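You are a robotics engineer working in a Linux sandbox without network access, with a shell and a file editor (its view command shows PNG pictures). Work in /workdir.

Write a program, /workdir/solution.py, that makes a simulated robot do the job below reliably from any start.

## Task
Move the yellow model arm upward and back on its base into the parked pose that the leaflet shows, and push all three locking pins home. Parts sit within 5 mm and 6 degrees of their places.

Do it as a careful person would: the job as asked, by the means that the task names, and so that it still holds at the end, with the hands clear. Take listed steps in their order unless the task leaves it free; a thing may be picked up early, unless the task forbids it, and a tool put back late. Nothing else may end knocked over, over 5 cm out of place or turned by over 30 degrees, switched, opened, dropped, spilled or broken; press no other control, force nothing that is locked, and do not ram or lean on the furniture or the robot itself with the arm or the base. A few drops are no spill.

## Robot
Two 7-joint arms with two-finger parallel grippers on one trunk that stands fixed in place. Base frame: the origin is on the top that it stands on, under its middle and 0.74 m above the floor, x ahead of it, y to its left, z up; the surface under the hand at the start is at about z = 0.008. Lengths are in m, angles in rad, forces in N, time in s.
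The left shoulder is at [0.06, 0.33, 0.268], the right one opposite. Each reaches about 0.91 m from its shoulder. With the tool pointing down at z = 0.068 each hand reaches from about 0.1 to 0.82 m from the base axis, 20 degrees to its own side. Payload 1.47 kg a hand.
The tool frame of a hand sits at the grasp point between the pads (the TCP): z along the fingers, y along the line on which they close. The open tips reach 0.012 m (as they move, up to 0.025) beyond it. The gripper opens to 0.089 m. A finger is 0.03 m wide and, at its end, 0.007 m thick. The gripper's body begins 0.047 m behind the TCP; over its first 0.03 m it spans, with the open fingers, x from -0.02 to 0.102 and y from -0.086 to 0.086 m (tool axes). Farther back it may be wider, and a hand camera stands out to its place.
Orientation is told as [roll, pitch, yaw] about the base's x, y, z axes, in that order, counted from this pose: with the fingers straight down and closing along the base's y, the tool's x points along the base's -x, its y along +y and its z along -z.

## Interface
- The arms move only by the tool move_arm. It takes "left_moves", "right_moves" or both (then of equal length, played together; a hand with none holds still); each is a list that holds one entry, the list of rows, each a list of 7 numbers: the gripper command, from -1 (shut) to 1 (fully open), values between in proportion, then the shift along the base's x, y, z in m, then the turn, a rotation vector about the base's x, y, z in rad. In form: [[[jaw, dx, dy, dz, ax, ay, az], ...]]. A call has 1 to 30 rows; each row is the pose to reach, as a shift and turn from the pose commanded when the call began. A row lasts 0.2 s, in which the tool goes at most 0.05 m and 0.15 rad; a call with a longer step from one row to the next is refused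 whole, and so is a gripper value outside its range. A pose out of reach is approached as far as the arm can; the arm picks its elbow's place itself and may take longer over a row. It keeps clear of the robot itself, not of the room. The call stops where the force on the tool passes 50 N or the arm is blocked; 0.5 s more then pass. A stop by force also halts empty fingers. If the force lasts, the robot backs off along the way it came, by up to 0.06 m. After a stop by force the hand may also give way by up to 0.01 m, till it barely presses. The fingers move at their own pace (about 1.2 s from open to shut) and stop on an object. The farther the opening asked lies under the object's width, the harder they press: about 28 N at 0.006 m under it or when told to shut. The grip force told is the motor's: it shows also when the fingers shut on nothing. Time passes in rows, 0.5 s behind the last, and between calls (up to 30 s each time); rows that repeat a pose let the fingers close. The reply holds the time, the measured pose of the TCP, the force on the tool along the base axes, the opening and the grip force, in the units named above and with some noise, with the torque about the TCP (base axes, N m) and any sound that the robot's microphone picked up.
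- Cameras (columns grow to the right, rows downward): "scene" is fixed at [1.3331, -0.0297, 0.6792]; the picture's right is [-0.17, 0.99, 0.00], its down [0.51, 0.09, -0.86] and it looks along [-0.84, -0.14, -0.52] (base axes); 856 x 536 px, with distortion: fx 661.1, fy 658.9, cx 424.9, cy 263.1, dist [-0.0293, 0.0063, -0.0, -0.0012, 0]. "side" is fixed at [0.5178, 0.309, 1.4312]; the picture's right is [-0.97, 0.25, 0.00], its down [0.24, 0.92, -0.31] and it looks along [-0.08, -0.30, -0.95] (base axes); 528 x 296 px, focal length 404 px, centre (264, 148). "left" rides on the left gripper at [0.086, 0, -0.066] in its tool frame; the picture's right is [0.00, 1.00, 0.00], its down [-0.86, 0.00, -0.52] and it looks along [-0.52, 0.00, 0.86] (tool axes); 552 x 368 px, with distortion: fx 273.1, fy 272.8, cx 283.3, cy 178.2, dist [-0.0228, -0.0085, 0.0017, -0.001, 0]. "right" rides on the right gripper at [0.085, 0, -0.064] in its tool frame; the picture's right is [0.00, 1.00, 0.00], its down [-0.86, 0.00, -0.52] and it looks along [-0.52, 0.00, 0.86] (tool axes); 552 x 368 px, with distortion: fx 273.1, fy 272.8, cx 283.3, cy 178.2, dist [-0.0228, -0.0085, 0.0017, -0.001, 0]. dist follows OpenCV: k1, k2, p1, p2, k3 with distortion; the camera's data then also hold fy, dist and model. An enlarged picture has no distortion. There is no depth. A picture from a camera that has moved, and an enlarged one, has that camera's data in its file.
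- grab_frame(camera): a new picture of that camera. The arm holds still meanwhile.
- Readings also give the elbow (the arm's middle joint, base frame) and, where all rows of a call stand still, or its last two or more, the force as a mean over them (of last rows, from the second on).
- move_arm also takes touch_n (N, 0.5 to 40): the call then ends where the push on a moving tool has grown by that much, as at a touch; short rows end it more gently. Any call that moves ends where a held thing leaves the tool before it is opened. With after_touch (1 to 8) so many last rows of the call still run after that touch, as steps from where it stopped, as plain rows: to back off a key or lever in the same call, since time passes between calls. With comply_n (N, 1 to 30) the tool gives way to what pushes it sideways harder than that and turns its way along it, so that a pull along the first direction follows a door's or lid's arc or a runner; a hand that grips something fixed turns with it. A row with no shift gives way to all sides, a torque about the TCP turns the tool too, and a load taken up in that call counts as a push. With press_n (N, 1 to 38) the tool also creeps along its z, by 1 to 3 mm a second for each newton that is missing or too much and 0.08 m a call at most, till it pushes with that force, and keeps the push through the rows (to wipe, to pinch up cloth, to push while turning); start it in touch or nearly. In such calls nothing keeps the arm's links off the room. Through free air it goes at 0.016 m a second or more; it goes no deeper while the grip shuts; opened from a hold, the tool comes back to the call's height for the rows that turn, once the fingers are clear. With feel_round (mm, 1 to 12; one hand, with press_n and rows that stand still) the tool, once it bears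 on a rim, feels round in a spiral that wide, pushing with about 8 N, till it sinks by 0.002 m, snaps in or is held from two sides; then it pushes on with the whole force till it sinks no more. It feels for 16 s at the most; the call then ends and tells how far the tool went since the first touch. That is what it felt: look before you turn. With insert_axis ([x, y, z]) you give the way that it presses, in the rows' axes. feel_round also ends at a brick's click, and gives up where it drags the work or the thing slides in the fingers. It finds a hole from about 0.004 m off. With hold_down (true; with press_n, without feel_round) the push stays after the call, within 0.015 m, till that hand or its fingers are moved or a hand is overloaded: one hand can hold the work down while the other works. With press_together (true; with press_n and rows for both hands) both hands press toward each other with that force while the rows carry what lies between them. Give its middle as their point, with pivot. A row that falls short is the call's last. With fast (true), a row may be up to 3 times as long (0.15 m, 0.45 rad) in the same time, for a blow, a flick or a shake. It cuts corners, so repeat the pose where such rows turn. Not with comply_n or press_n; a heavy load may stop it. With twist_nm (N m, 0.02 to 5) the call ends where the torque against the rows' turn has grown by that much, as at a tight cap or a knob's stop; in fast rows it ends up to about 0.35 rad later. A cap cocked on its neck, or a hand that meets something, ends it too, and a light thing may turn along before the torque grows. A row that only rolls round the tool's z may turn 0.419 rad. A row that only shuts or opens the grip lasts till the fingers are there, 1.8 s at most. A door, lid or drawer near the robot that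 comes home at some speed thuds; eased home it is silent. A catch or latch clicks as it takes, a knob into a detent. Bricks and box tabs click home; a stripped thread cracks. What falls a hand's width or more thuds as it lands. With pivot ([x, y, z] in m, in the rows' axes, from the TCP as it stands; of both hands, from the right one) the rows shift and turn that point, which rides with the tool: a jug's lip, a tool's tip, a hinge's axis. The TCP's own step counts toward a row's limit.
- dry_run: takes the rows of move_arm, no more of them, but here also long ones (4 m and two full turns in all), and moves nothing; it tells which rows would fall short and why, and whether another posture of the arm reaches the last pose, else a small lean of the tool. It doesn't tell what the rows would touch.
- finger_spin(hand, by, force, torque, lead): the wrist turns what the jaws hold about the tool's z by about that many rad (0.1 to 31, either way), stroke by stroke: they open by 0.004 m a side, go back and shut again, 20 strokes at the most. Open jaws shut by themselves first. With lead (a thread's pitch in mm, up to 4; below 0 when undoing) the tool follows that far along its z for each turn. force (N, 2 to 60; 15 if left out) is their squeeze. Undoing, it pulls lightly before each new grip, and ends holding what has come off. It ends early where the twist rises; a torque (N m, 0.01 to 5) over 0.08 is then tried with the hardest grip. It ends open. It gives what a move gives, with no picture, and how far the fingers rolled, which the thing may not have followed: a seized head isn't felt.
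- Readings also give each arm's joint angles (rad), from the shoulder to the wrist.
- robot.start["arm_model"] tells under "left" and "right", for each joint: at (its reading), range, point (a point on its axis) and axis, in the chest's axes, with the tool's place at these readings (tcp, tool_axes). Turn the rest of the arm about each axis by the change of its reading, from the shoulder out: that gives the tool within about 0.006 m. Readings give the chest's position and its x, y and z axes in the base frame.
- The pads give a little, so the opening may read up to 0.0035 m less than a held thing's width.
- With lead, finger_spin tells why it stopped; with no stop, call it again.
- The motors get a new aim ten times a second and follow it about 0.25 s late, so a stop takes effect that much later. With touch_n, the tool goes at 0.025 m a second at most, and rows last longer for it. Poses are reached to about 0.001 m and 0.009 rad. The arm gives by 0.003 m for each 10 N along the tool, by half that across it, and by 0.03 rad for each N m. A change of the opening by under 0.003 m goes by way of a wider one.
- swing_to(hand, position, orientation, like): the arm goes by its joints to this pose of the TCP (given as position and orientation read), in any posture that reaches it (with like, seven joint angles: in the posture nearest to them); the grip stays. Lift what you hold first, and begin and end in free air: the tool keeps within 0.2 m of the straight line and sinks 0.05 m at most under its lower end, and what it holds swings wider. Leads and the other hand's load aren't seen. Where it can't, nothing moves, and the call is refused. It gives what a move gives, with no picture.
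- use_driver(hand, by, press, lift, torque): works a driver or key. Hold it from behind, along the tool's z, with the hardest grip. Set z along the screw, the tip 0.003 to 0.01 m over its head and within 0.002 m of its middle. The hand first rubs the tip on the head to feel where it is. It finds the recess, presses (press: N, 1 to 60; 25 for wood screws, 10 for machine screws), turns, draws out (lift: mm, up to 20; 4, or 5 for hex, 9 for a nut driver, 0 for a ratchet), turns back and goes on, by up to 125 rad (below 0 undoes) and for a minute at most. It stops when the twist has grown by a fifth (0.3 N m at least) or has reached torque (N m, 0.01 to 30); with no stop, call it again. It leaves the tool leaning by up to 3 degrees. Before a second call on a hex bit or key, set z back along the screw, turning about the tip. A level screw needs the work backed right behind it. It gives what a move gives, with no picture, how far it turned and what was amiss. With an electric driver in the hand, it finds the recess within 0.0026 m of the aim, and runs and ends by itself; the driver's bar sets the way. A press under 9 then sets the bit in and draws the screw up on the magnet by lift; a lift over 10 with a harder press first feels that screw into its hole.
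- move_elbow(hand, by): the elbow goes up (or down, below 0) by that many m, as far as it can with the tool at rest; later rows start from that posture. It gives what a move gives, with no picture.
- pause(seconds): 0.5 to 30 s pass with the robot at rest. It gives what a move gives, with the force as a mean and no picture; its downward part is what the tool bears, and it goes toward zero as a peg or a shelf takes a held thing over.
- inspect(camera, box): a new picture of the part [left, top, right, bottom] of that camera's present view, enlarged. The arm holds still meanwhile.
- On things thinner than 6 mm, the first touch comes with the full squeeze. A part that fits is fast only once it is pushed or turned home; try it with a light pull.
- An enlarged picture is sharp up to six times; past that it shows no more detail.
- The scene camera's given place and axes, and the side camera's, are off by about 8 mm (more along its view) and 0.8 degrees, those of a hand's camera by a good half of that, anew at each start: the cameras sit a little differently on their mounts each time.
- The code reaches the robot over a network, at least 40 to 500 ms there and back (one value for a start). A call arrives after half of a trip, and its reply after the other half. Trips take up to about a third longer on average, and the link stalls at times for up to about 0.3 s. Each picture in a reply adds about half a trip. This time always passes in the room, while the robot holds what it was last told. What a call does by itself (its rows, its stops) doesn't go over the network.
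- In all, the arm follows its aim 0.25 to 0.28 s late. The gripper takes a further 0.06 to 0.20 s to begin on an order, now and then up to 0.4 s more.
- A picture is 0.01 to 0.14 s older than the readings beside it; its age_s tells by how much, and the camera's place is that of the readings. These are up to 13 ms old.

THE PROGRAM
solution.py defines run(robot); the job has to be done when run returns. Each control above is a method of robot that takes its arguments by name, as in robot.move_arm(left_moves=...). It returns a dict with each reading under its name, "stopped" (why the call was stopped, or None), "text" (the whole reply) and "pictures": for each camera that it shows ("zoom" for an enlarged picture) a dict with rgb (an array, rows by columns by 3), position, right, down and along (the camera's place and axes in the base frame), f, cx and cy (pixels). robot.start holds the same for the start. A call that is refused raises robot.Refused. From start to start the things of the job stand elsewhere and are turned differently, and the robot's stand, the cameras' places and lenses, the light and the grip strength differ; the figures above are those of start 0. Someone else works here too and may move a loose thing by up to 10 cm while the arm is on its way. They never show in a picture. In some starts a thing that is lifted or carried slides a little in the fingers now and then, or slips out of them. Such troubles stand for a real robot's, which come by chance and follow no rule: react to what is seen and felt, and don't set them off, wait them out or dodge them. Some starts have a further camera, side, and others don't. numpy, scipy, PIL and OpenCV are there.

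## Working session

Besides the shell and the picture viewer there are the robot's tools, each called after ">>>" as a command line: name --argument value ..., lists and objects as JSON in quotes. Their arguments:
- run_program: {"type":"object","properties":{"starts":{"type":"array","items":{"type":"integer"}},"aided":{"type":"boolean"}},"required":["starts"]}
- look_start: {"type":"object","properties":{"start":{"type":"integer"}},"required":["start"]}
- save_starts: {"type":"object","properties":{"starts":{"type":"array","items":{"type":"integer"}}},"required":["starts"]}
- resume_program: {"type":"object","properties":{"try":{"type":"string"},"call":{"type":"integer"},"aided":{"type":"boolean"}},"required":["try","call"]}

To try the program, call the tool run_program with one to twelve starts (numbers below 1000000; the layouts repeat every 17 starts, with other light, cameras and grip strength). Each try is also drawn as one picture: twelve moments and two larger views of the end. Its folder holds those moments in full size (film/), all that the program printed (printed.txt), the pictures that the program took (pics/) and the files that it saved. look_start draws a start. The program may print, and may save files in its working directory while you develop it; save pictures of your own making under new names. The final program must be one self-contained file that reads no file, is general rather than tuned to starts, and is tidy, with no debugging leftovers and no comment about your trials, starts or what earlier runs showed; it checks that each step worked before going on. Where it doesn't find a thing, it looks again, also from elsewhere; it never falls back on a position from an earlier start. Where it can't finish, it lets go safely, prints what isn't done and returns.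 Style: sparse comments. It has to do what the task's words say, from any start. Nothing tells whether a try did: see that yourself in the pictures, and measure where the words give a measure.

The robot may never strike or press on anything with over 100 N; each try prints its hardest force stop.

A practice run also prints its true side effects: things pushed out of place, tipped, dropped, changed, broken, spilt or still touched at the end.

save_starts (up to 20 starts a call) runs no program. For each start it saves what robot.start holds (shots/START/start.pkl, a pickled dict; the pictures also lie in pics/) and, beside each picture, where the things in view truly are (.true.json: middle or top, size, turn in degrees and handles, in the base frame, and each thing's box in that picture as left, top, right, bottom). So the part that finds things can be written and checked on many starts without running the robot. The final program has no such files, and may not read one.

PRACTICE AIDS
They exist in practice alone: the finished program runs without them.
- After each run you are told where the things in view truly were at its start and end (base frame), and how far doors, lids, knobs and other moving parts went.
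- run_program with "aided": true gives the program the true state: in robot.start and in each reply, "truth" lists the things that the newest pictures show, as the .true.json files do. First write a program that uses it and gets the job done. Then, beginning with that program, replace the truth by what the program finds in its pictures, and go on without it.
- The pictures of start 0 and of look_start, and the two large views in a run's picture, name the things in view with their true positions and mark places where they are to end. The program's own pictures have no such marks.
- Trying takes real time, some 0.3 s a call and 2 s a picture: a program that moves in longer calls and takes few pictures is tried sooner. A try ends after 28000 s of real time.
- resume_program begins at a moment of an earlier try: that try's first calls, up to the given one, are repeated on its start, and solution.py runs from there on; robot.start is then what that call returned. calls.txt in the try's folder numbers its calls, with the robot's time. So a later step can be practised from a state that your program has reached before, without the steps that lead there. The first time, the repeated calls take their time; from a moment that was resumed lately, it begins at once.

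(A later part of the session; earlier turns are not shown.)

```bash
            raise
        self.pins = [p for p in self.pins if p is not seen]
        hand.held = grasp.pin
        hand.go(poses[2:], step=0.015)
        return True

    def lay_down(self, hand, route, tool):
        hand.go(route + [moved(tool, 0.015 * EZ)], step=0.02)
        hand.move([moved(tool, -0.001 * EZ)], step=0.002, touch_n=3)
        hand.held = None
        hand.grip(hand.width + 0.012)
        hand.go([hand.aim @ pose(-HOVER * EZ)], step=0.015)

    def free_hand(self, hand):
        """Lay down whatever the hand still holds."""
        if hand.held is not None and hand.width > 0.004:
            for rise in (0, 0.04):
                start = moved(hand.aim, rise * EZ)
                plan = self.plan_lay_down(hand, hand.joints[None], start, hand.held)
                if plan:
                    return self.lay_down(hand, plan[2], plan[3])
            raise Trouble("there is no place to lay the pin down")
        hand.held = None

    def shift_pin(self, index):
        """Move some pin to where it can be picked for its hole, with whichever hand gets at one."""
        for hand in self.hands:
            if hand is self.right:
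                self.stow(self.left)
            for pin in self.pins:
                for grasp, poses, options in self.picks(hand, pin, SHIFTING if abs(pin[2, 2]) < 0.6 else STANDING):
                    lifted = np.array([last for _, _, last in options])
                    plan = self.plan_lay_down(hand, lifted, poses[2], grasp.pin, pin, index)
                    if plan is None:
                        continue
                    _, k, route, tool = plan
                    self.calibrate(hand)
                    if self.pick(hand, pin, grasp, options[k][1], route):
                        self.lay_down(hand, route, tool)
                    return
        raise Trouble("no hand gets at a loose pin")

    def measure_held(self, hand):
        pin = hand.pose @ hand.held
        view = self.look(hand.name, place(pin, [-HEAD_HALF * EZ, PIN_TIP * EZ]), 0.014)
        held = held_pin(view, hand.pose, hand.held) if abs(hand.width - 2 * HEAD_R) < 0.003 else None
        if held is None:
            raise Trouble("the pin does not sit in the fingers as it should")
        hand.held = held

    def insert(self, index, insertion):
        """Put the held pin into its hole as far as the fingers allow, and let go only if it is in."""
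        hand = self.left
        try:
            for aside in np.array([(0, 0), (0, 0), (3.5, 0), (-3.5, 0), (0, 3), (0, -3), (7, 0), (-7, 0)]) * MM:
                self.measure_held(hand)
                insertion = Insertion(insertion.hole, insertion.angle, hand.held)
                poses, solids = [insertion.at(d, aside) for d in (-0.008, insertion.depth)], self.obstacles(hand)
                if insertion.depth < 0.018 or insertion.gap(solids) < 0.0005 or not hand.can_follow(poses, solids):
                    raise Trouble("the pin has slid too far in the fingers")
                hand.go(poses[:1], step=0.01, settle=1)
                if hand.move(poses[1:], step=0.002, touch_n=5) and insertion.reached(hand.pose) > 0.003:
                    hand.move(poses[1:], step=0.0015, touch_n=10)
                depth = insertion.reached(hand.pose)
                if depth > min(insertion.depth - 0.003, 0.02) and abs(hand.width - 2 * HEAD_R) < 0.003:
                    insertion.depth = depth
                    break
                hand.go([moved(hand.pose, -insertion.hole[:3, 2] * (depth + 0.015))], step=0.006, settle=1)
            else:
                raise Trouble(f"the {HOLES[index][0]} does not find its hole")
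        except Trouble:
            hand.move([moved(hand.pose, -insertion.hole[:3, 2] * (insertion.reached(hand.pose) + 0.04))], step=0.01)
            raise
        hand.aim = hand.pose
        hand.held, self.entered[index] = None, insertion
        hand.grip(0.028)
        hand.go([moved(hand.aim, -insertion.hole[:3, 2] * (depth + 0.025))], step=0.008)

    def push_home(self, index):
        """Push a pin's head with the shut fingers until it bears on the model."""
        hand, insertion = self.left, self.entered[index]
        push = insertion.pusher()
        hand.grip(0)
        hand.go([push.at(insertion.depth - 0.02), push.at(insertion.depth - 0.006)], step=0.008)
        for force in (6, 14):
            touched = hand.move([push.at(SHAFT + 0.012)], step=0.0015, touch_n=force)
            depth = push.reached(hand.pose)
            if depth > SHAFT - 0.002:
                break
        hand.go([push.at(min(depth, SHAFT) - 0.01), push.at(-0.02)], step=0.01)
        if depth > SHAFT + 0.004 or not touched:
            del self.entered[index]
            raise Trouble(f"the {HOLES[index][0]} is not in its hole")
        if depth < SHAFT - 0.002:
            insertion.depth = depth
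            raise Trouble(f"the {HOLES[index][0]} sticks before it is home")
        self.home.add(index)

    def push_again(self, index):
        hand, insertion = self.left, self.entered[index]
        insertion.hole = self.hole(index)
        poses = [insertion.pusher().at(depth) for depth in (-0.02, SHAFT)]
        options = hand.options(poses, self.obstacles(hand))
        if not options:
            raise Trouble(f"the hand can't get at the {HOLES[index][0]}")
        hand.grip(0)
        hand.swing(options[0][1], self.obstacles(hand, roaming=True))
        self.push_home(index)

    def fit_pin(self, index):
        """One go at getting a loose pin into this hole, or at least to a better place."""
        self.survey()
        if not self.pins:
            raise Trouble("no loose pin is to be seen")
        plans = [(self.plan_insertion(pin, index), pin) for pin in self.pins]
        plans = [(plan, pin) for plan, pin in plans if plan]
        if not plans:
            return self.shift_pin(index)
        (_, grasp, posture, insertion, route), pin = min(plans, key=lambda plan: plan[0][0])
        if self.pick(self.left, pin, grasp, posture, route + [insertion.at(insertion.depth)]):
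            self.left.go(route, step=0.02, turn=0.14, settle=1)
            self.insert(index, insertion)
            self.push_home(index)

    def check_result(self):
        """Look at the model from the pin side: its joints, and where the pins' heads are."""
        self.left.grip(FULL_WIDTH)
        self.view_from(self.left, (-0.02, 0.03, 0.17), 0.34, 125, 25)
        self.scene.expect(WRIST, self.scene.joints[WRIST])
        self.measure_joints()
        for index in list(self.entered):
            hole = self.hole(index)
            view = self.look("left", [hole[:3, 3] - 0.02 * hole[:3, 2]], 0.04)
            depth = seated_depth(view, hole)
            if depth is None or depth < SHAFT - 0.003:
                self.home.discard(index)
                self.entered[index].depth = depth
            if depth is None:
                del self.entered[index]

    def finish(self):
        self.find_model()
        for _ in range(24):
            todo = [index for index in range(len(HOLES)) if index not in self.home]
            try:
                self.park()
                if not todo:
                    self.check_result()
                    if len(self.home) == len(HOLES) and not self.unparked():
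                        return
                elif todo[0] in self.entered:
                    self.check_result()
                    self.park()
                    if todo[0] in self.entered:
                        self.push_again(todo[0])
                else:
                    self.fit_pin(todo[0])
            except Trouble as trouble:
                print(trouble)
            for hand in self.hands:
                self.free_hand(hand)
            if self.right in self.calibrated:
                self.stow(self.right)


def run(robot):
    job = Job(robot)
    job.finish()
    print("done", job.home)
E
python3 - <<'E'
s=open('d_vision.py').read()
s=s.replace('''def find_rack(view, model):''','''def seated_depth(view, hole):
    """How deep a pin's tip is in a hole, from where its head shows; None if no head shows on the hole's line."""
    red = redness(view.rgb) > 0.33
    best = (0.6, None)
    for depth in np.arange(0.008, SHAFT + 0.0021, 0.001):
        outline = cv2.convexHull(np.int32(view.project(place(hole, PIN[0].corners + (depth - PIN_TIP) * EZ))))
        head = cv2.fillConvexPoly(np.zeros(red.shape, np.uint8), outline, 1) > 0
        if head.any() and red[head].mean() > best[0]:
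            best = (red[head].mean(), depth)
    return best[1]


def find_rack(view, scene):''')
open('d_vision.py','w').write(s)
E
cat > ../dev/z_dev.py <<'E'


import pickle, time, traceback, zlib
np.set_printoptions(precision=1, suppress=True, linewidth=200)
class Rec:
    def __init__(s, r): s.r=r; s.start=r.start; s.Refused=r.Refused; s.log=[]; s.truth=None; s.n=0
    def __getattr__(s, k):
        f=getattr(s.r,k)
        def g(**kw):
            out=f(**kw); s.n+=1
            if k in('inspect','grab_frame'): s.truth=out.get('truth')
            if k=='dry_run' and any('fall short' in x for x in out): print('   DRY',out['text'][:600])
            if k in('move_arm','swing_to') and (out['stopped'] and 'as was asked' not in out['stopped'] or 'ound' in out['text']): print('   #',s.n,out['stopped'],[l for l in out['text'].split('\n') if 'ound' in l])
            return out
        return g
def trace(cls,name,after=None):
    f=getattr(cls,name)
    def g(self,*a,**k):
        t=time.process_time(); ok='FAIL'
        try:
            r=f(self,*a,**k); ok=''; return r
        finally:
            j=JOB[0]
            try: txt=after(self,a,r) if after and not ok else ''
            except Exception as e: txt=repr(e)
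            print(f"[{j.robot.n} {j.state['time_s']:.0f}s cpu{time.process_time()-t:.1f}] {name}",*[getattr(x,'name',x) for x in a if isinstance(x,(int,Hand))],ok,txt)
    setattr(cls,name,g)
JOB=[None]
def tj(j):
    d={t['name'][6:]:t['now'] for t in j.robot.truth or [] if 'now' in t}; return [d.get(n) for n in JOINT_NAMES]
def pinerr(j,P):
    c=place(P,.022*EZ); T=[t for t in j.robot.truth or [] if t['name']=='locking pin']
    if not T: return ''
    t=min(T,key=lambda t:np.linalg.norm(t['centre']-c)); return f"err {(c-t['centre'])*1000} tilt {np.arccos(abs(P[2,2]))/DEG:.1f}/{t['tilt']} yaw {(np.arctan2(P[1,2],P[0,2])/DEG-90-t['yaw']+90)%180-90:.1f}"
def mp(j,P): Q=inv(j.model)@P; return f"{Q[:3,3]*1000} h{np.arctan2(Q[1,2],Q[0,2])/DEG:.0f} r{np.arcsin(Q[2,2])/DEG:.0f}"
_look=Job.look
def look(self,camera,points=None,margin=0.):
    v=_look(self,camera,points,margin)
    import sys
    self.robot.log.append(dict(tag=sys._getframe(1).f_code.co_name,cam=camera,n=self.robot.n,pic=dict(rgb=v.rgb.astype('u1'),position=v.told[:3,3],right=v.told[:3,0],down=v.told[:3,1],along=v.told[:3,2],f=v.focal[0],fy=v.focal[1],cx=v.centre[0],cy=v.centre[1],dist=v.dist),box=None,
        x=None if self.scene is None else self.scene.x.copy(),truth=self.robot.truth,points=points,hands={h.name:(h.pose,h.joints,h.width,h.held) for h in self.hands}))
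    return v
Job.look=look
_hp=held_pin
def held_pin(view,tool,grasp):
    r=_hp(view,tool,grasp)
    if r is not None: D=inv(grasp)@r; print('   held: shift',D[:3,3]*1000,'pitch %.1f'%(rotvec(D[:3,:3])[1]/DEG),pinerr(JOB[0],tool@r))
    return r
_fp=fit_pin
def fit_pin(*a):
    r=_fp(*a); print('   fit_pin worth %.2f'%r[1]); return r
_mv=Hand.move
def mv(self,poses,**k):
    r=_mv(self,poses,**k)
    if 'touch_n' in k: print('   guarded',k['touch_n'],'STOP' if r else 'ok','short %.1f'%(np.linalg.norm(self.pose[:3,3]-poses[-1][:3,3])*1000),'F',self.force)
    return r
Hand.move=mv
trace(Job,'find_model',lambda j,a,r:f"{j.scene.x[:3]*1000} {j.scene.x[3:8]/DEG} sd {np.sqrt(np.diag(j.scene.cov))[:3]*1e4} left {j.scene.x[20:26]*1000}")
trace(Job,'measure_joints',lambda j,a,r:f"{j.scene.joints/DEG} {tj(j)} {j.scene.x[:3]*1000}")
trace(Job,'measure_pin',lambda j,a,r:'None' if r is None else mp(j,r)+' '+pinerr(j,r))
trace(Job,'plan_insertion',lambda j,a,r:'None' if r is None else f"cost {r[0]:.2f} tilt {np.arcsin(r[1].pin[2,2])/DEG:.0f} roll {r[1].roll/DEG:.0f} open {r[1].opening:.3f} psi {r[3].angle/DEG:.0f}")
trace(Job,'insert',lambda j,a,r:f"depth {j.entered[a[0]].depth*1000:.1f}")
trace(Job,'pick',lambda j,a,r:f"{r} w {a[0].width}")
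trace(Job,'scan',lambda j,a,r:f"pins {len(j.pins)} rack {None if j.rack is None else (inv(j.model)@j.rack)[:2,3]*1000}")
for n in('work_joint','push_home','push_again','shift_pin','lay_down','check_result','calibrate'): trace(Job,n)
_sd=seated_depth
def seated_depth(*a):
    r=_sd(*a); print('   seated',r); return r
_init=Job.__init__
def init(self,robot): JOB[0]=self; _init(self,robot)
Job.__init__=init
_run=run
def run(robot):
    rec=Rec(robot)
    try: _run(rec)
    except Exception: traceback.print_exc(); print(traceback.format_exc())
    finally: open('log.pkl','wb').write(pickle.dumps(rec.log))
E
cat > ../dev/mk.sh <<'E'
#!/bin/bash
cd /workdir/src; cat a_base.py b_things.py c_hand.py d_vision.py e_plan.py f_job.py > ../dev/sol.py
if [ "$1" = final ]; then cp ../dev/sol.py ../solution.py; else cat ../dev/sol.py ../dev/z_dev.py > ../solution.py; fi
E
../dev/mk.sh; cd ..; python3 -c "import solution"
```

```text
up -53 t 28.5 F [5.8, -3.0, -6.5] ;up -50 t 29.2 F [5.4, -2.2, -6.9] ;up -45 t 30.2 F [5.6, -2.6, -5.5] ;up -35 t 31.5 F [6.4, -2.6, -4.2] ;up -20 t 32.9 F [6.5, -0.8, -2.7] ;up -5 t 34.2 F [6.8, -3.1, -1.3] ;up 5 t 35.4 F [5.1, -2.6, -0.3] ;up 12 t 36.4 F [5.9, -4.6, -1.2] ;up 15 t 37.2 F [5.9, -3.8, 0.0] ;up 16 t 38.0 F [5.3, -4.1, 0.0] ;up 17 t 38.8 F [4.7, -3.0, 1.0] ;up 18 t 39.5 F [4.7, -2.9, -0.6] ;up 19 t 40.4 F [6.3, -3.9, 0.0] ;up 20 t 41.1 F [9.7, -7.4, -0.3] ;up 21 t 41.9 F [13.4, -10.3, -0.1] ;{'upper arm': -45.9, 'forearm': -98.0, 'wrist': -27.0, 'turret': 29.1}
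{'upper arm': -4.9, 'forearm': -98.1, 'wrist': -27.1, 'turret': 29.6}
{'upper arm': 14.8, 'forearm': -98.2, 'wrist': -27.1, 'turret': 29.6}
{'upper arm': 17.7, 'forearm': -98.2, 'wrist': -27.2, 'turret': 29.6}
{'upper arm': 18.3, 'forearm': -98.3, 'wrist': -27.3, 'turret': 29.7}
{'upper arm': 18.3, 'forearm': -98.3, 'wrist': -27.3, 'turret': 30.0}
```

```bash
cd /workdir; ls -la . src dev runs; cat src/a_base.py src/b_things.py
```

```text
.:
total 116
drwxr-xr-x  8 agent agent  4096 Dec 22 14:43 .
drwxr-xr-x 22 root  root   4096 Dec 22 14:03 ..
drwxr-xr-x  2 agent agent  4096 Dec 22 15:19 dev
drwxr-xr-x  2 agent agent  4096 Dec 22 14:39 pics
drwxr-xr-x 12 agent agent  4096 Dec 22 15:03 runs
drwxr-xr-x 36 agent agent  4096 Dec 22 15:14 shots
-rw-r--r--  1 agent agent 81337 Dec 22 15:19 solution.py
drwxr-xr-x  2 agent agent  4096 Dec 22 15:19 src
drwxr-xr-x  3 agent agent  4096 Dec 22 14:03 start0
-rw-r--r--  1 agent agent   699 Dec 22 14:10 summ.py

dev:
total 196
drwxr-xr-x 2 agent agent  4096 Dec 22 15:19 .
drwxr-xr-x 8 agent agent  4096 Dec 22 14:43 ..
-rw-r--r-- 1 agent agent  1086 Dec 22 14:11 e1.py
-rw-r--r-- 1 agent agent  1494 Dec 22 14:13 e2.py
-rw-r--r-- 1 agent agent   922 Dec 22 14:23 e3.py
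-rw-r--r-- 1 agent agent  2279 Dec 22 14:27 e4.py
-rw-r--r-- 1 agent agent  2711 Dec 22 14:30 e5.py
-rw-r--r-- 1 agent agent  1825 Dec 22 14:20 fit1.pkl
-rw-r--r-- 1 agent agent  3563 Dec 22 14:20 fitdims.py
-rw-r--r-- 1 agent agent  6750 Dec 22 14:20 geo.py
-rw-r--r-- 1 agent agent   176 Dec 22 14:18 he5.npy
-rw-r--r-- 1 agent agent  2286 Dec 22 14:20 holes.py
-rw-r--r-- 1 agent agent  2249 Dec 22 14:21 kin.py
-rw-r--r-- 1 agent agent  1213 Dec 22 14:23 kin_.py
-rw-r--r-- 1 agent agent   909 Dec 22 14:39 lay.py
-rw-r--r-- 1 agent agent  1301 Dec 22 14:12 leaf.py
-rw-r--r-- 1 agent agent  2101 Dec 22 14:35 m2.py
-rwxr-xr-x 1 agent agent   231 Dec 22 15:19 mk.sh
-rw-r--r-- 1 agent agent   799 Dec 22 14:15 sheet.py
-rw-r--r-- 1 agent agent 77050 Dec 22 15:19 sol.py
-rw-r--r-- 1 agent agent   827 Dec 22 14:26 t1.py
-rw-r--r-- 1 agent agent  1129 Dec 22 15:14 t_coarse.py
-rw-r--r-- 1 agent agent  2496 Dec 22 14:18 tri.py
-rw-r--r-- 1 agent agent  2067 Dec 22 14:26 vkin.py
-rw-r--r-- 1 agent agent  2869 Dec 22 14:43 x1.py
-rw-r--r-- 1 agent agent  5299 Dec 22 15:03 x2.py
-rw-r--r-- 1 agent agent  2924 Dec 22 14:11 xlib.py
-rw-r--r-- 1 agent agent  4287 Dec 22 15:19 z_dev.py

runs:
total 48
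drwxr-xr-x 12 agent agent 4096 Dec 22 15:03 .
drwxr-xr-x  8 agent agent 4096 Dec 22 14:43 ..
drwxr-xr-x  4 agent agent 4096 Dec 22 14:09 002_start0
drwxr-xr-x  4 agent agent 4096 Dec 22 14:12 003_start0
drwxr-xr-x  4 agent agent 4096 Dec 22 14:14 004_start5
drwxr-xr-x  4 agent agent 4096 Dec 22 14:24 005_start13
drwxr-xr-x  4 agent agent 4096 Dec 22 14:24 005_start15
drwxr-xr-x  4 agent agent 4096 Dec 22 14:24 005_start7
drwxr-xr-x  4 agent agent 4096 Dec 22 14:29 006_start5
drwxr-xr-x  4 agent agent 4096 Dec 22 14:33 007_start5
drwxr-xr-x  4 agent agent 4096 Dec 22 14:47 008_start5
drwxr-xr-x  4 agent agent 4096 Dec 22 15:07 009_start5

src:
total 92
drwxr-xr-x 2 agent agent  4096 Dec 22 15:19 .
drwxr-xr-x 8 agent agent  4096 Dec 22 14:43 ..
-rw-r--r-- 1 agent agent  5370 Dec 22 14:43 a_base.py
-rw-r--r-- 1 agent agent 11189 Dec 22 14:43 b_things.py
-rw-r--r-- 1 agent agent  6966 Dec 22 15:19 c_hand.py
-rw-r--r-- 1 agent agent 17141 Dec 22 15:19 d_vision.py
-rw-r--r-- 1 agent agent  7942 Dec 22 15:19 e_plan.py
-rw-r--r-- 1 agent agent 28442 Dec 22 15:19 f_job.py
"""Park the yellow training arm as its leaflet shows and push the three locking pins home."""
import warnings
from functools import lru_cache

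import cv2
import numpy as np
from scipy.ndimage import gaussian_filter1d
from scipy.spatial import ConvexHull
from scipy.spatial.transform import Rotation

MM = 0.001
DEG = np.pi / 180
EX, EY, EZ = np.eye(3)
HANDS = ("left", "right")
TOOL_DOWN = np.diag([-1.0, 1.0, -1.0])


class Trouble(Exception):
    """A step did not go as planned."""


# ---------------------------------------------------------------- geometry

def unit(v):
    v = np.asarray(v, float)
    return v / np.maximum(np.linalg.norm(v, axis=-1, keepdims=True), 1e-12)


def cross(a, b):
    return a[..., [1, 2, 0]] * b[..., [2, 0, 1]] - a[..., [2, 0, 1]] * b[..., [1, 2, 0]]


def rot(v):
    return Rotation.from_rotvec(v).as_matrix()


def rotvec(R):
    return Rotation.from_matrix(R).as_rotvec()


def pose(p=(0, 0, 0), R=np.eye(3)):
    T = np.eye(4)
    T[:3, :3], T[:3, 3] = R, p
    return T


def axes(z, x):
    z = unit(z)
    x = unit(x - z * (x @ z))
    return np.column_stack([x, cross(z, x), z])


def square_to(d):
    return axes(d, np.eye(3)[np.argmin(np.abs(d))])


def place(T, points):
    return np.asarray(points) @ T[:3, :3].T + T[:3, 3]


def moved(T, shift):
    return pose(T[:3, 3] + shift, T[:3, :3])


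def inv(T):
    return np.linalg.inv(T)


def dense(poses, step=0.02, turn=0.08):
    out = [poses[0]]
    for B in poses[1:]:
        A = out[-1]
        d, w = B[:3, 3] - A[:3, 3], rotvec(B[:3, :3] @ A[:3, :3].T)
        n = max(1, int(np.ceil(max(np.linalg.norm(d) / step, np.linalg.norm(w) / turn) - 1e-6)))
        s = np.arange(1, n + 1)[:, None] / n
        out += [pose(p, R) for p, R in zip(A[:3, 3] + s * d, rot(s * w) @ A[:3, :3])]
    return np.array(out)


def circle(u, v, r, n=32):
    a = np.arange(n) * 2 * np.pi / n
    return np.c_[u + r * np.cos(a), v + r * np.sin(a)]


def oblong(u0, u1, v0, v1, cut=0):
    corners = [(u, v, np.sign(u0 + u1 - 2 * u), np.sign(v0 + v1 - 2 * v)) for u in (u0, u1) for v in (v0, v1)]
    return np.unique([p for u, v, a, b in corners for p in ((u + a * cut, v), (u, v + b * cut))], axis=0)


def prism(outline, low, high, axis, bevel=0):
    """Corners in m of a prism given in mm; with a bevel, outline is a function of the inset."""
    layers = [(low, outline), (high, outline)] if not bevel else [
        (low, outline(bevel)), (low + bevel, outline(0)), (high - bevel, outline(0)), (high, outline(bevel))]
    return np.vstack([np.insert(np.asarray(o, float), axis, h, axis=1) for h, o in layers]) * MM


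def box(x0, x1, y0, y1, z0, z1):
    return prism(oblong(x0, x1, y0, y1), z0, z1, 2)


class Solid:
    """A convex body. Its colour is Yellow, blacK, Light, Steel, Red or Grey."""

    def __init__(self, name, corners, colour="G", planes=None):
        self.name, self.corners, self.colour = name, corners, colour
        self.planes = np.unique(ConvexHull(corners).equations.round(7), axis=0) if planes is None else planes
        self.low, self.high = corners.min(0), corners.max(0)

    def at(self, T):
        normals = self.planes[:, :3] @ T[:3, :3].T
        planes = np.c_[normals, self.planes[:, 3] - normals @ T[:3, 3]]
        return Solid(self.name, place(T, self.corners), self.colour, planes)

    def skin(self, spacing):
        points = []
        for a, b, c in self.corners[ConvexHull(self.corners).simplices]:
            n = int(np.ceil(max(map(np.linalg.norm, (b - a, c - b, a - c))) / spacing * 2))
            i, j = np.triu_indices(n + 1)
            points.append(a + np.outer(i, b - a) / n + np.outer(n - j, c - a) / n)
        points = np.vstack(points)
        first = np.unique(np.round(points / spacing), axis=0, return_index=True)[1]
        return np.vstack([self.corners, points[first]])


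def gap(points, radii, solids, enough=0.03):
    """Least free distance from each row of balls to the solids."""
    flat = points.reshape(-1, 3)
    r = np.broadcast_to(radii, points.shape[:-1]).reshape(-1)
    best = np.full(len(flat), enough)
    reach = (r + enough)[:, None]
    low, high = flat - reach, flat + reach
    all_low, all_high = low.min(0), high.max(0)
    for s in solids:
        if (all_high < s.low).any() or (all_low > s.high).any():
            continue
        near = np.flatnonzero(((high > s.low) & (low < s.high)).all(1))
        if len(near):
            d = (flat[near] @ s.planes[:, :3].T + s.planes[:, 3]).max(1) - r[near]
            best[near] = np.minimum(best[near], d)
    return best.reshape(points.shape[:-1]).min(-1)


def first_hit(solids, eye, rays):
    """Index of the solid that each ray meets first, or -1."""
    depth = np.full((len(solids) + 1, len(rays)), np.inf)
    depth[-1] = 1e9
    for i, s in enumerate(solids):
        middle = (s.low + s.high) / 2 - eye
        near = np.flatnonzero(np.linalg.norm(cross(rays, middle), axis=1) < np.linalg.norm(s.high - s.low) / 2)
        slope = rays[near] @ s.planes[:, :3].T
        t = -(s.planes[:, :3] @ eye + s.planes[:, 3]) / np.where(np.abs(slope) < 1e-12, 1e-12, slope)
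        enter, leave = np.where(slope < 0, t, -np.inf).max(1), np.where(slope >= 0, t, np.inf).min(1)
        depth[i, near] = np.where((enter < leave) & (enter > 0), enter, np.inf)
    hit = depth.argmin(0)
    return np.where(hit == len(solids), -1, hit)


# ---------------------------------------------------------------- the things of the job

# Model frame: origin on the table under the turret's axis, x to the pallet, y to the pin side.
# Joints: turret, upper arm, forearm, wrist. Each link's z runs along it.
TURRET, UPPER, FORE, WRIST = range(4)
JOINT_NAMES = ("turret", "upper arm", "forearm", "wrist")
WORKING = np.array([28, -55, -98, -27]) * DEG
PARKED = np.array([0, 18, -148, 35]) * DEG
LINK_LENGTHS = (0.128, 0.170, 0.140)


def rounded(*discs):
    return lambda inset: np.vstack([circle(u, v, r - inset) for u, v, r in discs])


def tapered(disc, half_width, height):
    return lambda inset: np.vstack([rounded(disc)(inset), [[s * (half_width - inset), height] for s in (-1, 1)]])


MODEL = [(link, Solid(name, corners, colour)) for link, name, colour, corners in (
    (0, "plate", "L", prism(oblong(-105, 255, -99, 185, 4), 0, 8, 2)),
    (0, "flange", "K", prism(oblong(-90, 90, -90, 90, 16), 8, 15, 2)),
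    (0, "block", "K", prism(oblong(-76, 76, -76, 76, 14), 15, 56, 2)),
    (1, "disc", "Y", prism(rounded((0, 0, 48), (-52.5, 52.5, 13)), 57, 72, 2, 1.5)),
    (1, "upright", "Y", prism(tapered((0, 128, 42), 42, 72), -26, -2, 1, 2)),
    (1, "motor", "K", prism(rounded((0, 128, 21)), -60, -26, 1, 1.5)),
    (2, "upper", "Y", prism(rounded((0, 0, 30), (0, 170, 23)), 0, 24, 1, 2)),
    (2, "cap", "K", prism(rounded((0, 0, 15)), 23, 28, 1, 1)),
    (2, "cap", "K", prism(rounded((0, 170, 15)), 23, 28, 1, 1)),
    (2, "label", "K", box(-9, 9, 24, 24.2, 56, 114)),
    (3, "elbow", "Y", prism(rounded((0, 0, 42)), -26, -2, 1, 2)),
    (3, "fore", "Y", prism(tapered((0, 140, 14), 21, 36), -26, -2, 1, 2)),
    (3, "motor", "K", prism(rounded((0, 0, 17)), -52, -26, 1, 1.5)),
    (4, "wrist", "K", prism(tapered((0, 0, 15), 12, 24), 0.5, 23.5, 1, 2)),
    (4, "palm", "K", prism(lambda i: oblong(i - 19, 19 - i, 24 + i, 42 - i), 0, 24, 1, 1)),
    (4, "claw", "S", box(5.5, 13.5, 6, 18, 42, 66)),
    (4, "claw", "S", box(-13.5, -5.5, 6, 18, 42, 66)))]

# Name, link, mouth and way in of each hole, in the leaflet's order.
HOLES = (("turret pin", 1, np.array([-52, 52, 72]) * MM, -EZ),
         ("shoulder pin", 2, np.array([0, 24, 31]) * MM, -EY),
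         ("elbow pin", 2, np.array([0, 24, 139]) * MM, -EY))

# The bench that the model is screwed to, in the model frame.
TABLE = Solid("table", box(-1500, 1500, -700, 250, -60, 0))
FIXTURES = [Solid("pegboard", box(-1500, 1500, -700, -570, 0, 1200)),
            Solid("pallet", box(105, 240, 35, 175, 0, 45)),
            Solid("leaflet", box(100, 800, -570, -100, 0, 290)),
            Solid("leaflet", box(290, 800, -100, 100, 0, 290))]
# The robot's camera post, in the base frame.
POST = [Solid("post", prism(circle(0, 0, 55, 12), 0, 80, 2)),
        Solid("post", box(-125, 85, -50, 50, 60, 125)),
        Solid("post", np.vstack([box(-30, 30, -30, 30, 100, 101), box(-255, -195, -30, 30, 1000, 1001)]))]

# Pin frame: origin in the middle of the head, z to the tip.
HEAD_R, HEAD_HALF, SHAFT_R, PIN_TIP = 9 * MM, 11 * MM, 4 * MM, 55 * MM
SHAFT = PIN_TIP - HEAD_HALF
PIN = [Solid("head", prism(rounded((0, 0, 9)), -11, 11, 2, 1), "R"),
       Solid("shaft", np.vstack([prism(circle(0, 0, 4), 11, 51, 2), prism(circle(0, 0, 2.5), 54, 55, 2)]), "S")]
RACK = Solid("rack", prism(oblong(-70, 70, -30, 30, 8), 0, 34, 2))


def link_frames(state):
    """Frames of base, turret, upper arm, forearm and wrist for (x, y, z, yaw, four joints)."""
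    def turned(angle, i, j, p=(0, 0, 0)):
        T = pose(p)
        T[i, i] = T[j, j] = np.cos(angle)
        T[j, i], T[i, j] = np.sin(angle), -np.sin(angle)
        return T

    frames = [turned(state[3], 0, 1, state[:3])]
    frames.append(frames[0] @ turned(state[4], 0, 1))
    for length, angle in zip(LINK_LENGTHS, state[5:8]):
        frames.append(frames[-1] @ turned(angle, 0, 2, length * EZ))
    return frames


def model_solids(state):
    frames = link_frames(state)
    return [solid.at(frames[link]) for link, solid in MODEL]


def pin_solids(T):
    return [solid.at(T) for solid in PIN]


# ---------------------------------------------------------------- the robot's body

PAD_HALF = 16 * MM
FULL_WIDTH = 0.089
HAND_CAMERA = pose([0.086, 0, -0.066], axes(np.array([-0.517, 0, 0.856]), EY))


def fingertip(width):
    """How far the tips reach beyond the TCP."""
    return np.sqrt(0.055 ** 2 - (width / 2 - 0.009) ** 2) - 0.030


@lru_cache(None)
def gripper_solids(width_mm):
    half, tip = width_mm / 2, fingertip(width_mm * MM) / MM
    knuckle = [np.interp(width_mm, (0, 36, 89), v) for v in ((53, 68, 89), (-38, -50, -67))]
    solids = []
    for side in (1, -1):
        mirror = np.array([1, side, 1])
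        linkage = [(half + 4, tip - 40), (half + 18, tip - 40), (half + 33, tip - 56), knuckle,
                   (knuckle[0], knuckle[1] - 12), (40, -80), (8, -60)]
        solids += [Solid("pad", box(-16, 16, half, half + 7, tip - 40, tip) * mirror, "K"),
                   Solid("pad", box(-8, 8, half + 7, half + 14, tip - 46, tip - 8) * mirror, "K"),
                   Solid("linkage", prism(linkage, -14, 14, 0) * mirror, "K")]
    return solids + [
        Solid("body", np.vstack([box(-22, 27, -51, 51, -48, -47), box(-37, 37, -51, 51, -152, -100)])),
        Solid("body", box(-58, -34, -17, 17, -119, -81)),
        Solid("body", prism(circle(0, 0, 55, 10), -200, -150, 2)),
        Solid("camera", prism([(75, -77), (97, -66), (109, -87), (88, -103), (35, -130), (35, -112)], -15, 15, 1))]


@lru_cache(None)
def gripper_skin(width_mm):
    """Points on the gripper and the berth that each needs."""
    grain = {"pad": (5, 0), "linkage": (12, 3), "body": (18, 8), "camera": (12, 6)}
    skins = [(s.skin(grain[s.name][0] * MM), grain[s.name][1] * MM) for s in gripper_solids(width_mm)]
    return np.vstack([p for p, _ in skins]), np.concatenate([np.full(len(p), r) for p, r in skins])


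def tool_gap(poses, width, solids, held=None, enough=0.03):
    points, radii = gripper_skin(round(width / MM))
    if held is not None:
        points = np.vstack([points, place(held, np.outer(np.linspace(0, 0.051, 9), EZ))])
        radii = np.r_[radii, HEAD_R, HEAD_R, np.full(7, SHAFT_R)]
    poses = np.asarray(poses)
    return gap(points @ poses[:, :3, :3].transpose(0, 2, 1) + poses[:, None, :3, 3], radii, solids, enough)


class Arm:
    """Kinematics of one arm, for many postures at once."""

    # Balls that cover the links: between which joints, how far along, and radius.
    BALLS = np.array([(0, 0, 0, 0.09), (0, 2, 0.35, 0.085), (0, 2, 0.7, 0.08), (2, 3, 0.5, 0.095),
                      (3, 4, 0.25, 0.08), (3, 4, 0.5, 0.07), (3, 4, 0.75, 0.07), (4, 4, 0, 0.078),
                      (4, 6, 0.5, 0.068), (7, 7, 0, 0.062), (6, 6, 0, 0.052)])

    def __init__(self, start, hand):
        model = start["arm_model"][hand]
        chest = pose(start["chest position"], np.array(start["chest axes"]).T)
        self.zero, self.limits = np.array(model["at"]), np.array(model["range"])
        self.points = place(chest, model["point"])
        self.axes = unit(np.array(model["axis"]) @ chest[:3, :3].T)
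        self.tool = chest @ pose(model["tcp"], rot(rotvec(np.array(model["tool_axes"]).T)))
        self.skew = np.array([np.cross(np.eye(3), a) for a in self.axes])
        x, y = self.points[0, :2] / MM
        self.column = Solid("column", prism(circle(x, y, 68, 16), 0, 300, 2))

    def forward(self, Q):
        d = (Q - self.zero)[..., None, None]
        turns = np.eye(3) + np.sin(d) * self.skew + (1 - np.cos(d)) * (self.skew @ self.skew)
        T, points, directions = np.tile(np.eye(4), (len(Q), 1, 1)), [], []
        for i, point in enumerate(self.points):
            points.append(T[:, :3, :3] @ point + T[:, :3, 3])
            directions.append(T[:, :3, :3] @ self.axes[i])
            T[:, :3, :3] = T[:, :3, :3] @ turns[:, i]
            T[:, :3, 3] = points[-1] - T[:, :3, :3] @ point
        return T @ self.tool, np.stack(points, 1), np.stack(directions, 1)

    def correction(self, Q, goal, damping=1e-5):
        T, points, directions = self.forward(Q)
        J = np.concatenate([cross(directions, T[:, None, :3, 3] - points), directions], 2)
        error = np.c_[goal[:3, 3] - T[:, :3, 3], rotvec(goal[:3, :3] @ T[:, :3, :3].transpose(0, 2, 1))]
        dq = J @ np.linalg.solve(J.transpose(0, 2, 1) @ J + damping * np.eye(6), error[..., None])
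        return dq[..., 0], np.abs(error).max(1)

    def postures(self, goal, near):
        """Postures of the elbow-up kind that reach a pose."""
        rng = np.random.default_rng(0)
        way = goal[:2, 3] - self.points[0, :2]
        heading = np.arctan2(way[1], way[0]) * np.sign(self.axes[0, 2])
        Q = np.array([heading, 0.2, 0, 1.8, 0, 1.0, 0]) + rng.uniform(-1, 1, (60, 7)) * [.9, .7, 1, .6, 2.4, .9, 3]
        Q[0] = near
        for i in range(36):
            dq, error = self.correction(Q, goal, 1e-3 if i < 24 else 1e-5)
            Q = Q + dq / np.maximum(1, np.abs(dq).max(1) / 0.5)[:, None]
            Q = np.clip(Q, self.limits[:, 0] + 0.05, self.limits[:, 1] - 0.05)
        Q = Q[(error < 2e-4) & (np.abs(Q[:, 2]) < 1.5)]
        return Q[np.sort(np.unique(np.round(Q / 0.3), axis=0, return_index=True)[1])]

    def follow(self, Q, poses):
        """Joint paths along the poses as the robot would take them, and their room to limits and singularities."""
        paths, room = [], np.full(len(Q), 0.5)
        for T in poses:
            before = Q
            for _ in range(2):
                dq, error = self.correction(Q, T)
                Q = Q + np.clip(dq, -1, 1)
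            room = np.minimum(room, np.minimum(Q - self.limits[:, 0], self.limits[:, 1] - Q).min(1))
            room = np.minimum(room, np.minimum(Q[:, 3] - 0.62, 0.45 - np.abs(Q - before).max(1)))
            room[error > 0.01] = -1
            paths.append(Q)
        return np.stack(paths, 1), room

    def balls(self, Q):
        T, points, _ = self.forward(Q)
        points = np.concatenate([points, (points[:, 6] - 0.097 * T[:, :3, 2])[:, None]], 1)
        a, b, share, radii = self.BALLS.T
        a, b = points[:, a.astype(int)], points[:, b.astype(int)]
        return T, a + (b - a) * share[:, None], radii

    def link_gap(self, Q, solids):
        T, centres, radii = self.balls(Q)
        hand = np.array([[0, 0, -0.01], [0, 0, -0.08], [0.085, 0, -0.085]]) @ T[:, :3, :3].transpose(0, 2, 1)
        far = np.concatenate([centres[:, 7:], hand + T[:, None, :3, 3]], 1)
        reach = np.r_[radii[7:], 0.035, 0.055, 0.03][:, None] + radii[:3] - 0.015
        own = (np.linalg.norm(far[:, :, None] - centres[:, None, :3], axis=3) - reach).min((1, 2))
        return np.minimum.reduce([gap(centres[:, 1:], radii[1:], solids, 0.06), own,
                                  gap(centres[:, 6:], radii[6:], [self.column], 0.06)])

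    def solids(self, q, width):
        T, centres, radii = self.balls(q[None])
        ball = unit([p for p in np.ndindex(3, 3, 3) if p != (1, 1, 1)] - np.ones(3)) * 1.1
        return ([Solid("arm", c + r * ball) for c, r in zip(centres[0], radii)] + [self.column]
                + [s.at(T[0]) for s in gripper_solids(round(width / MM))])
```

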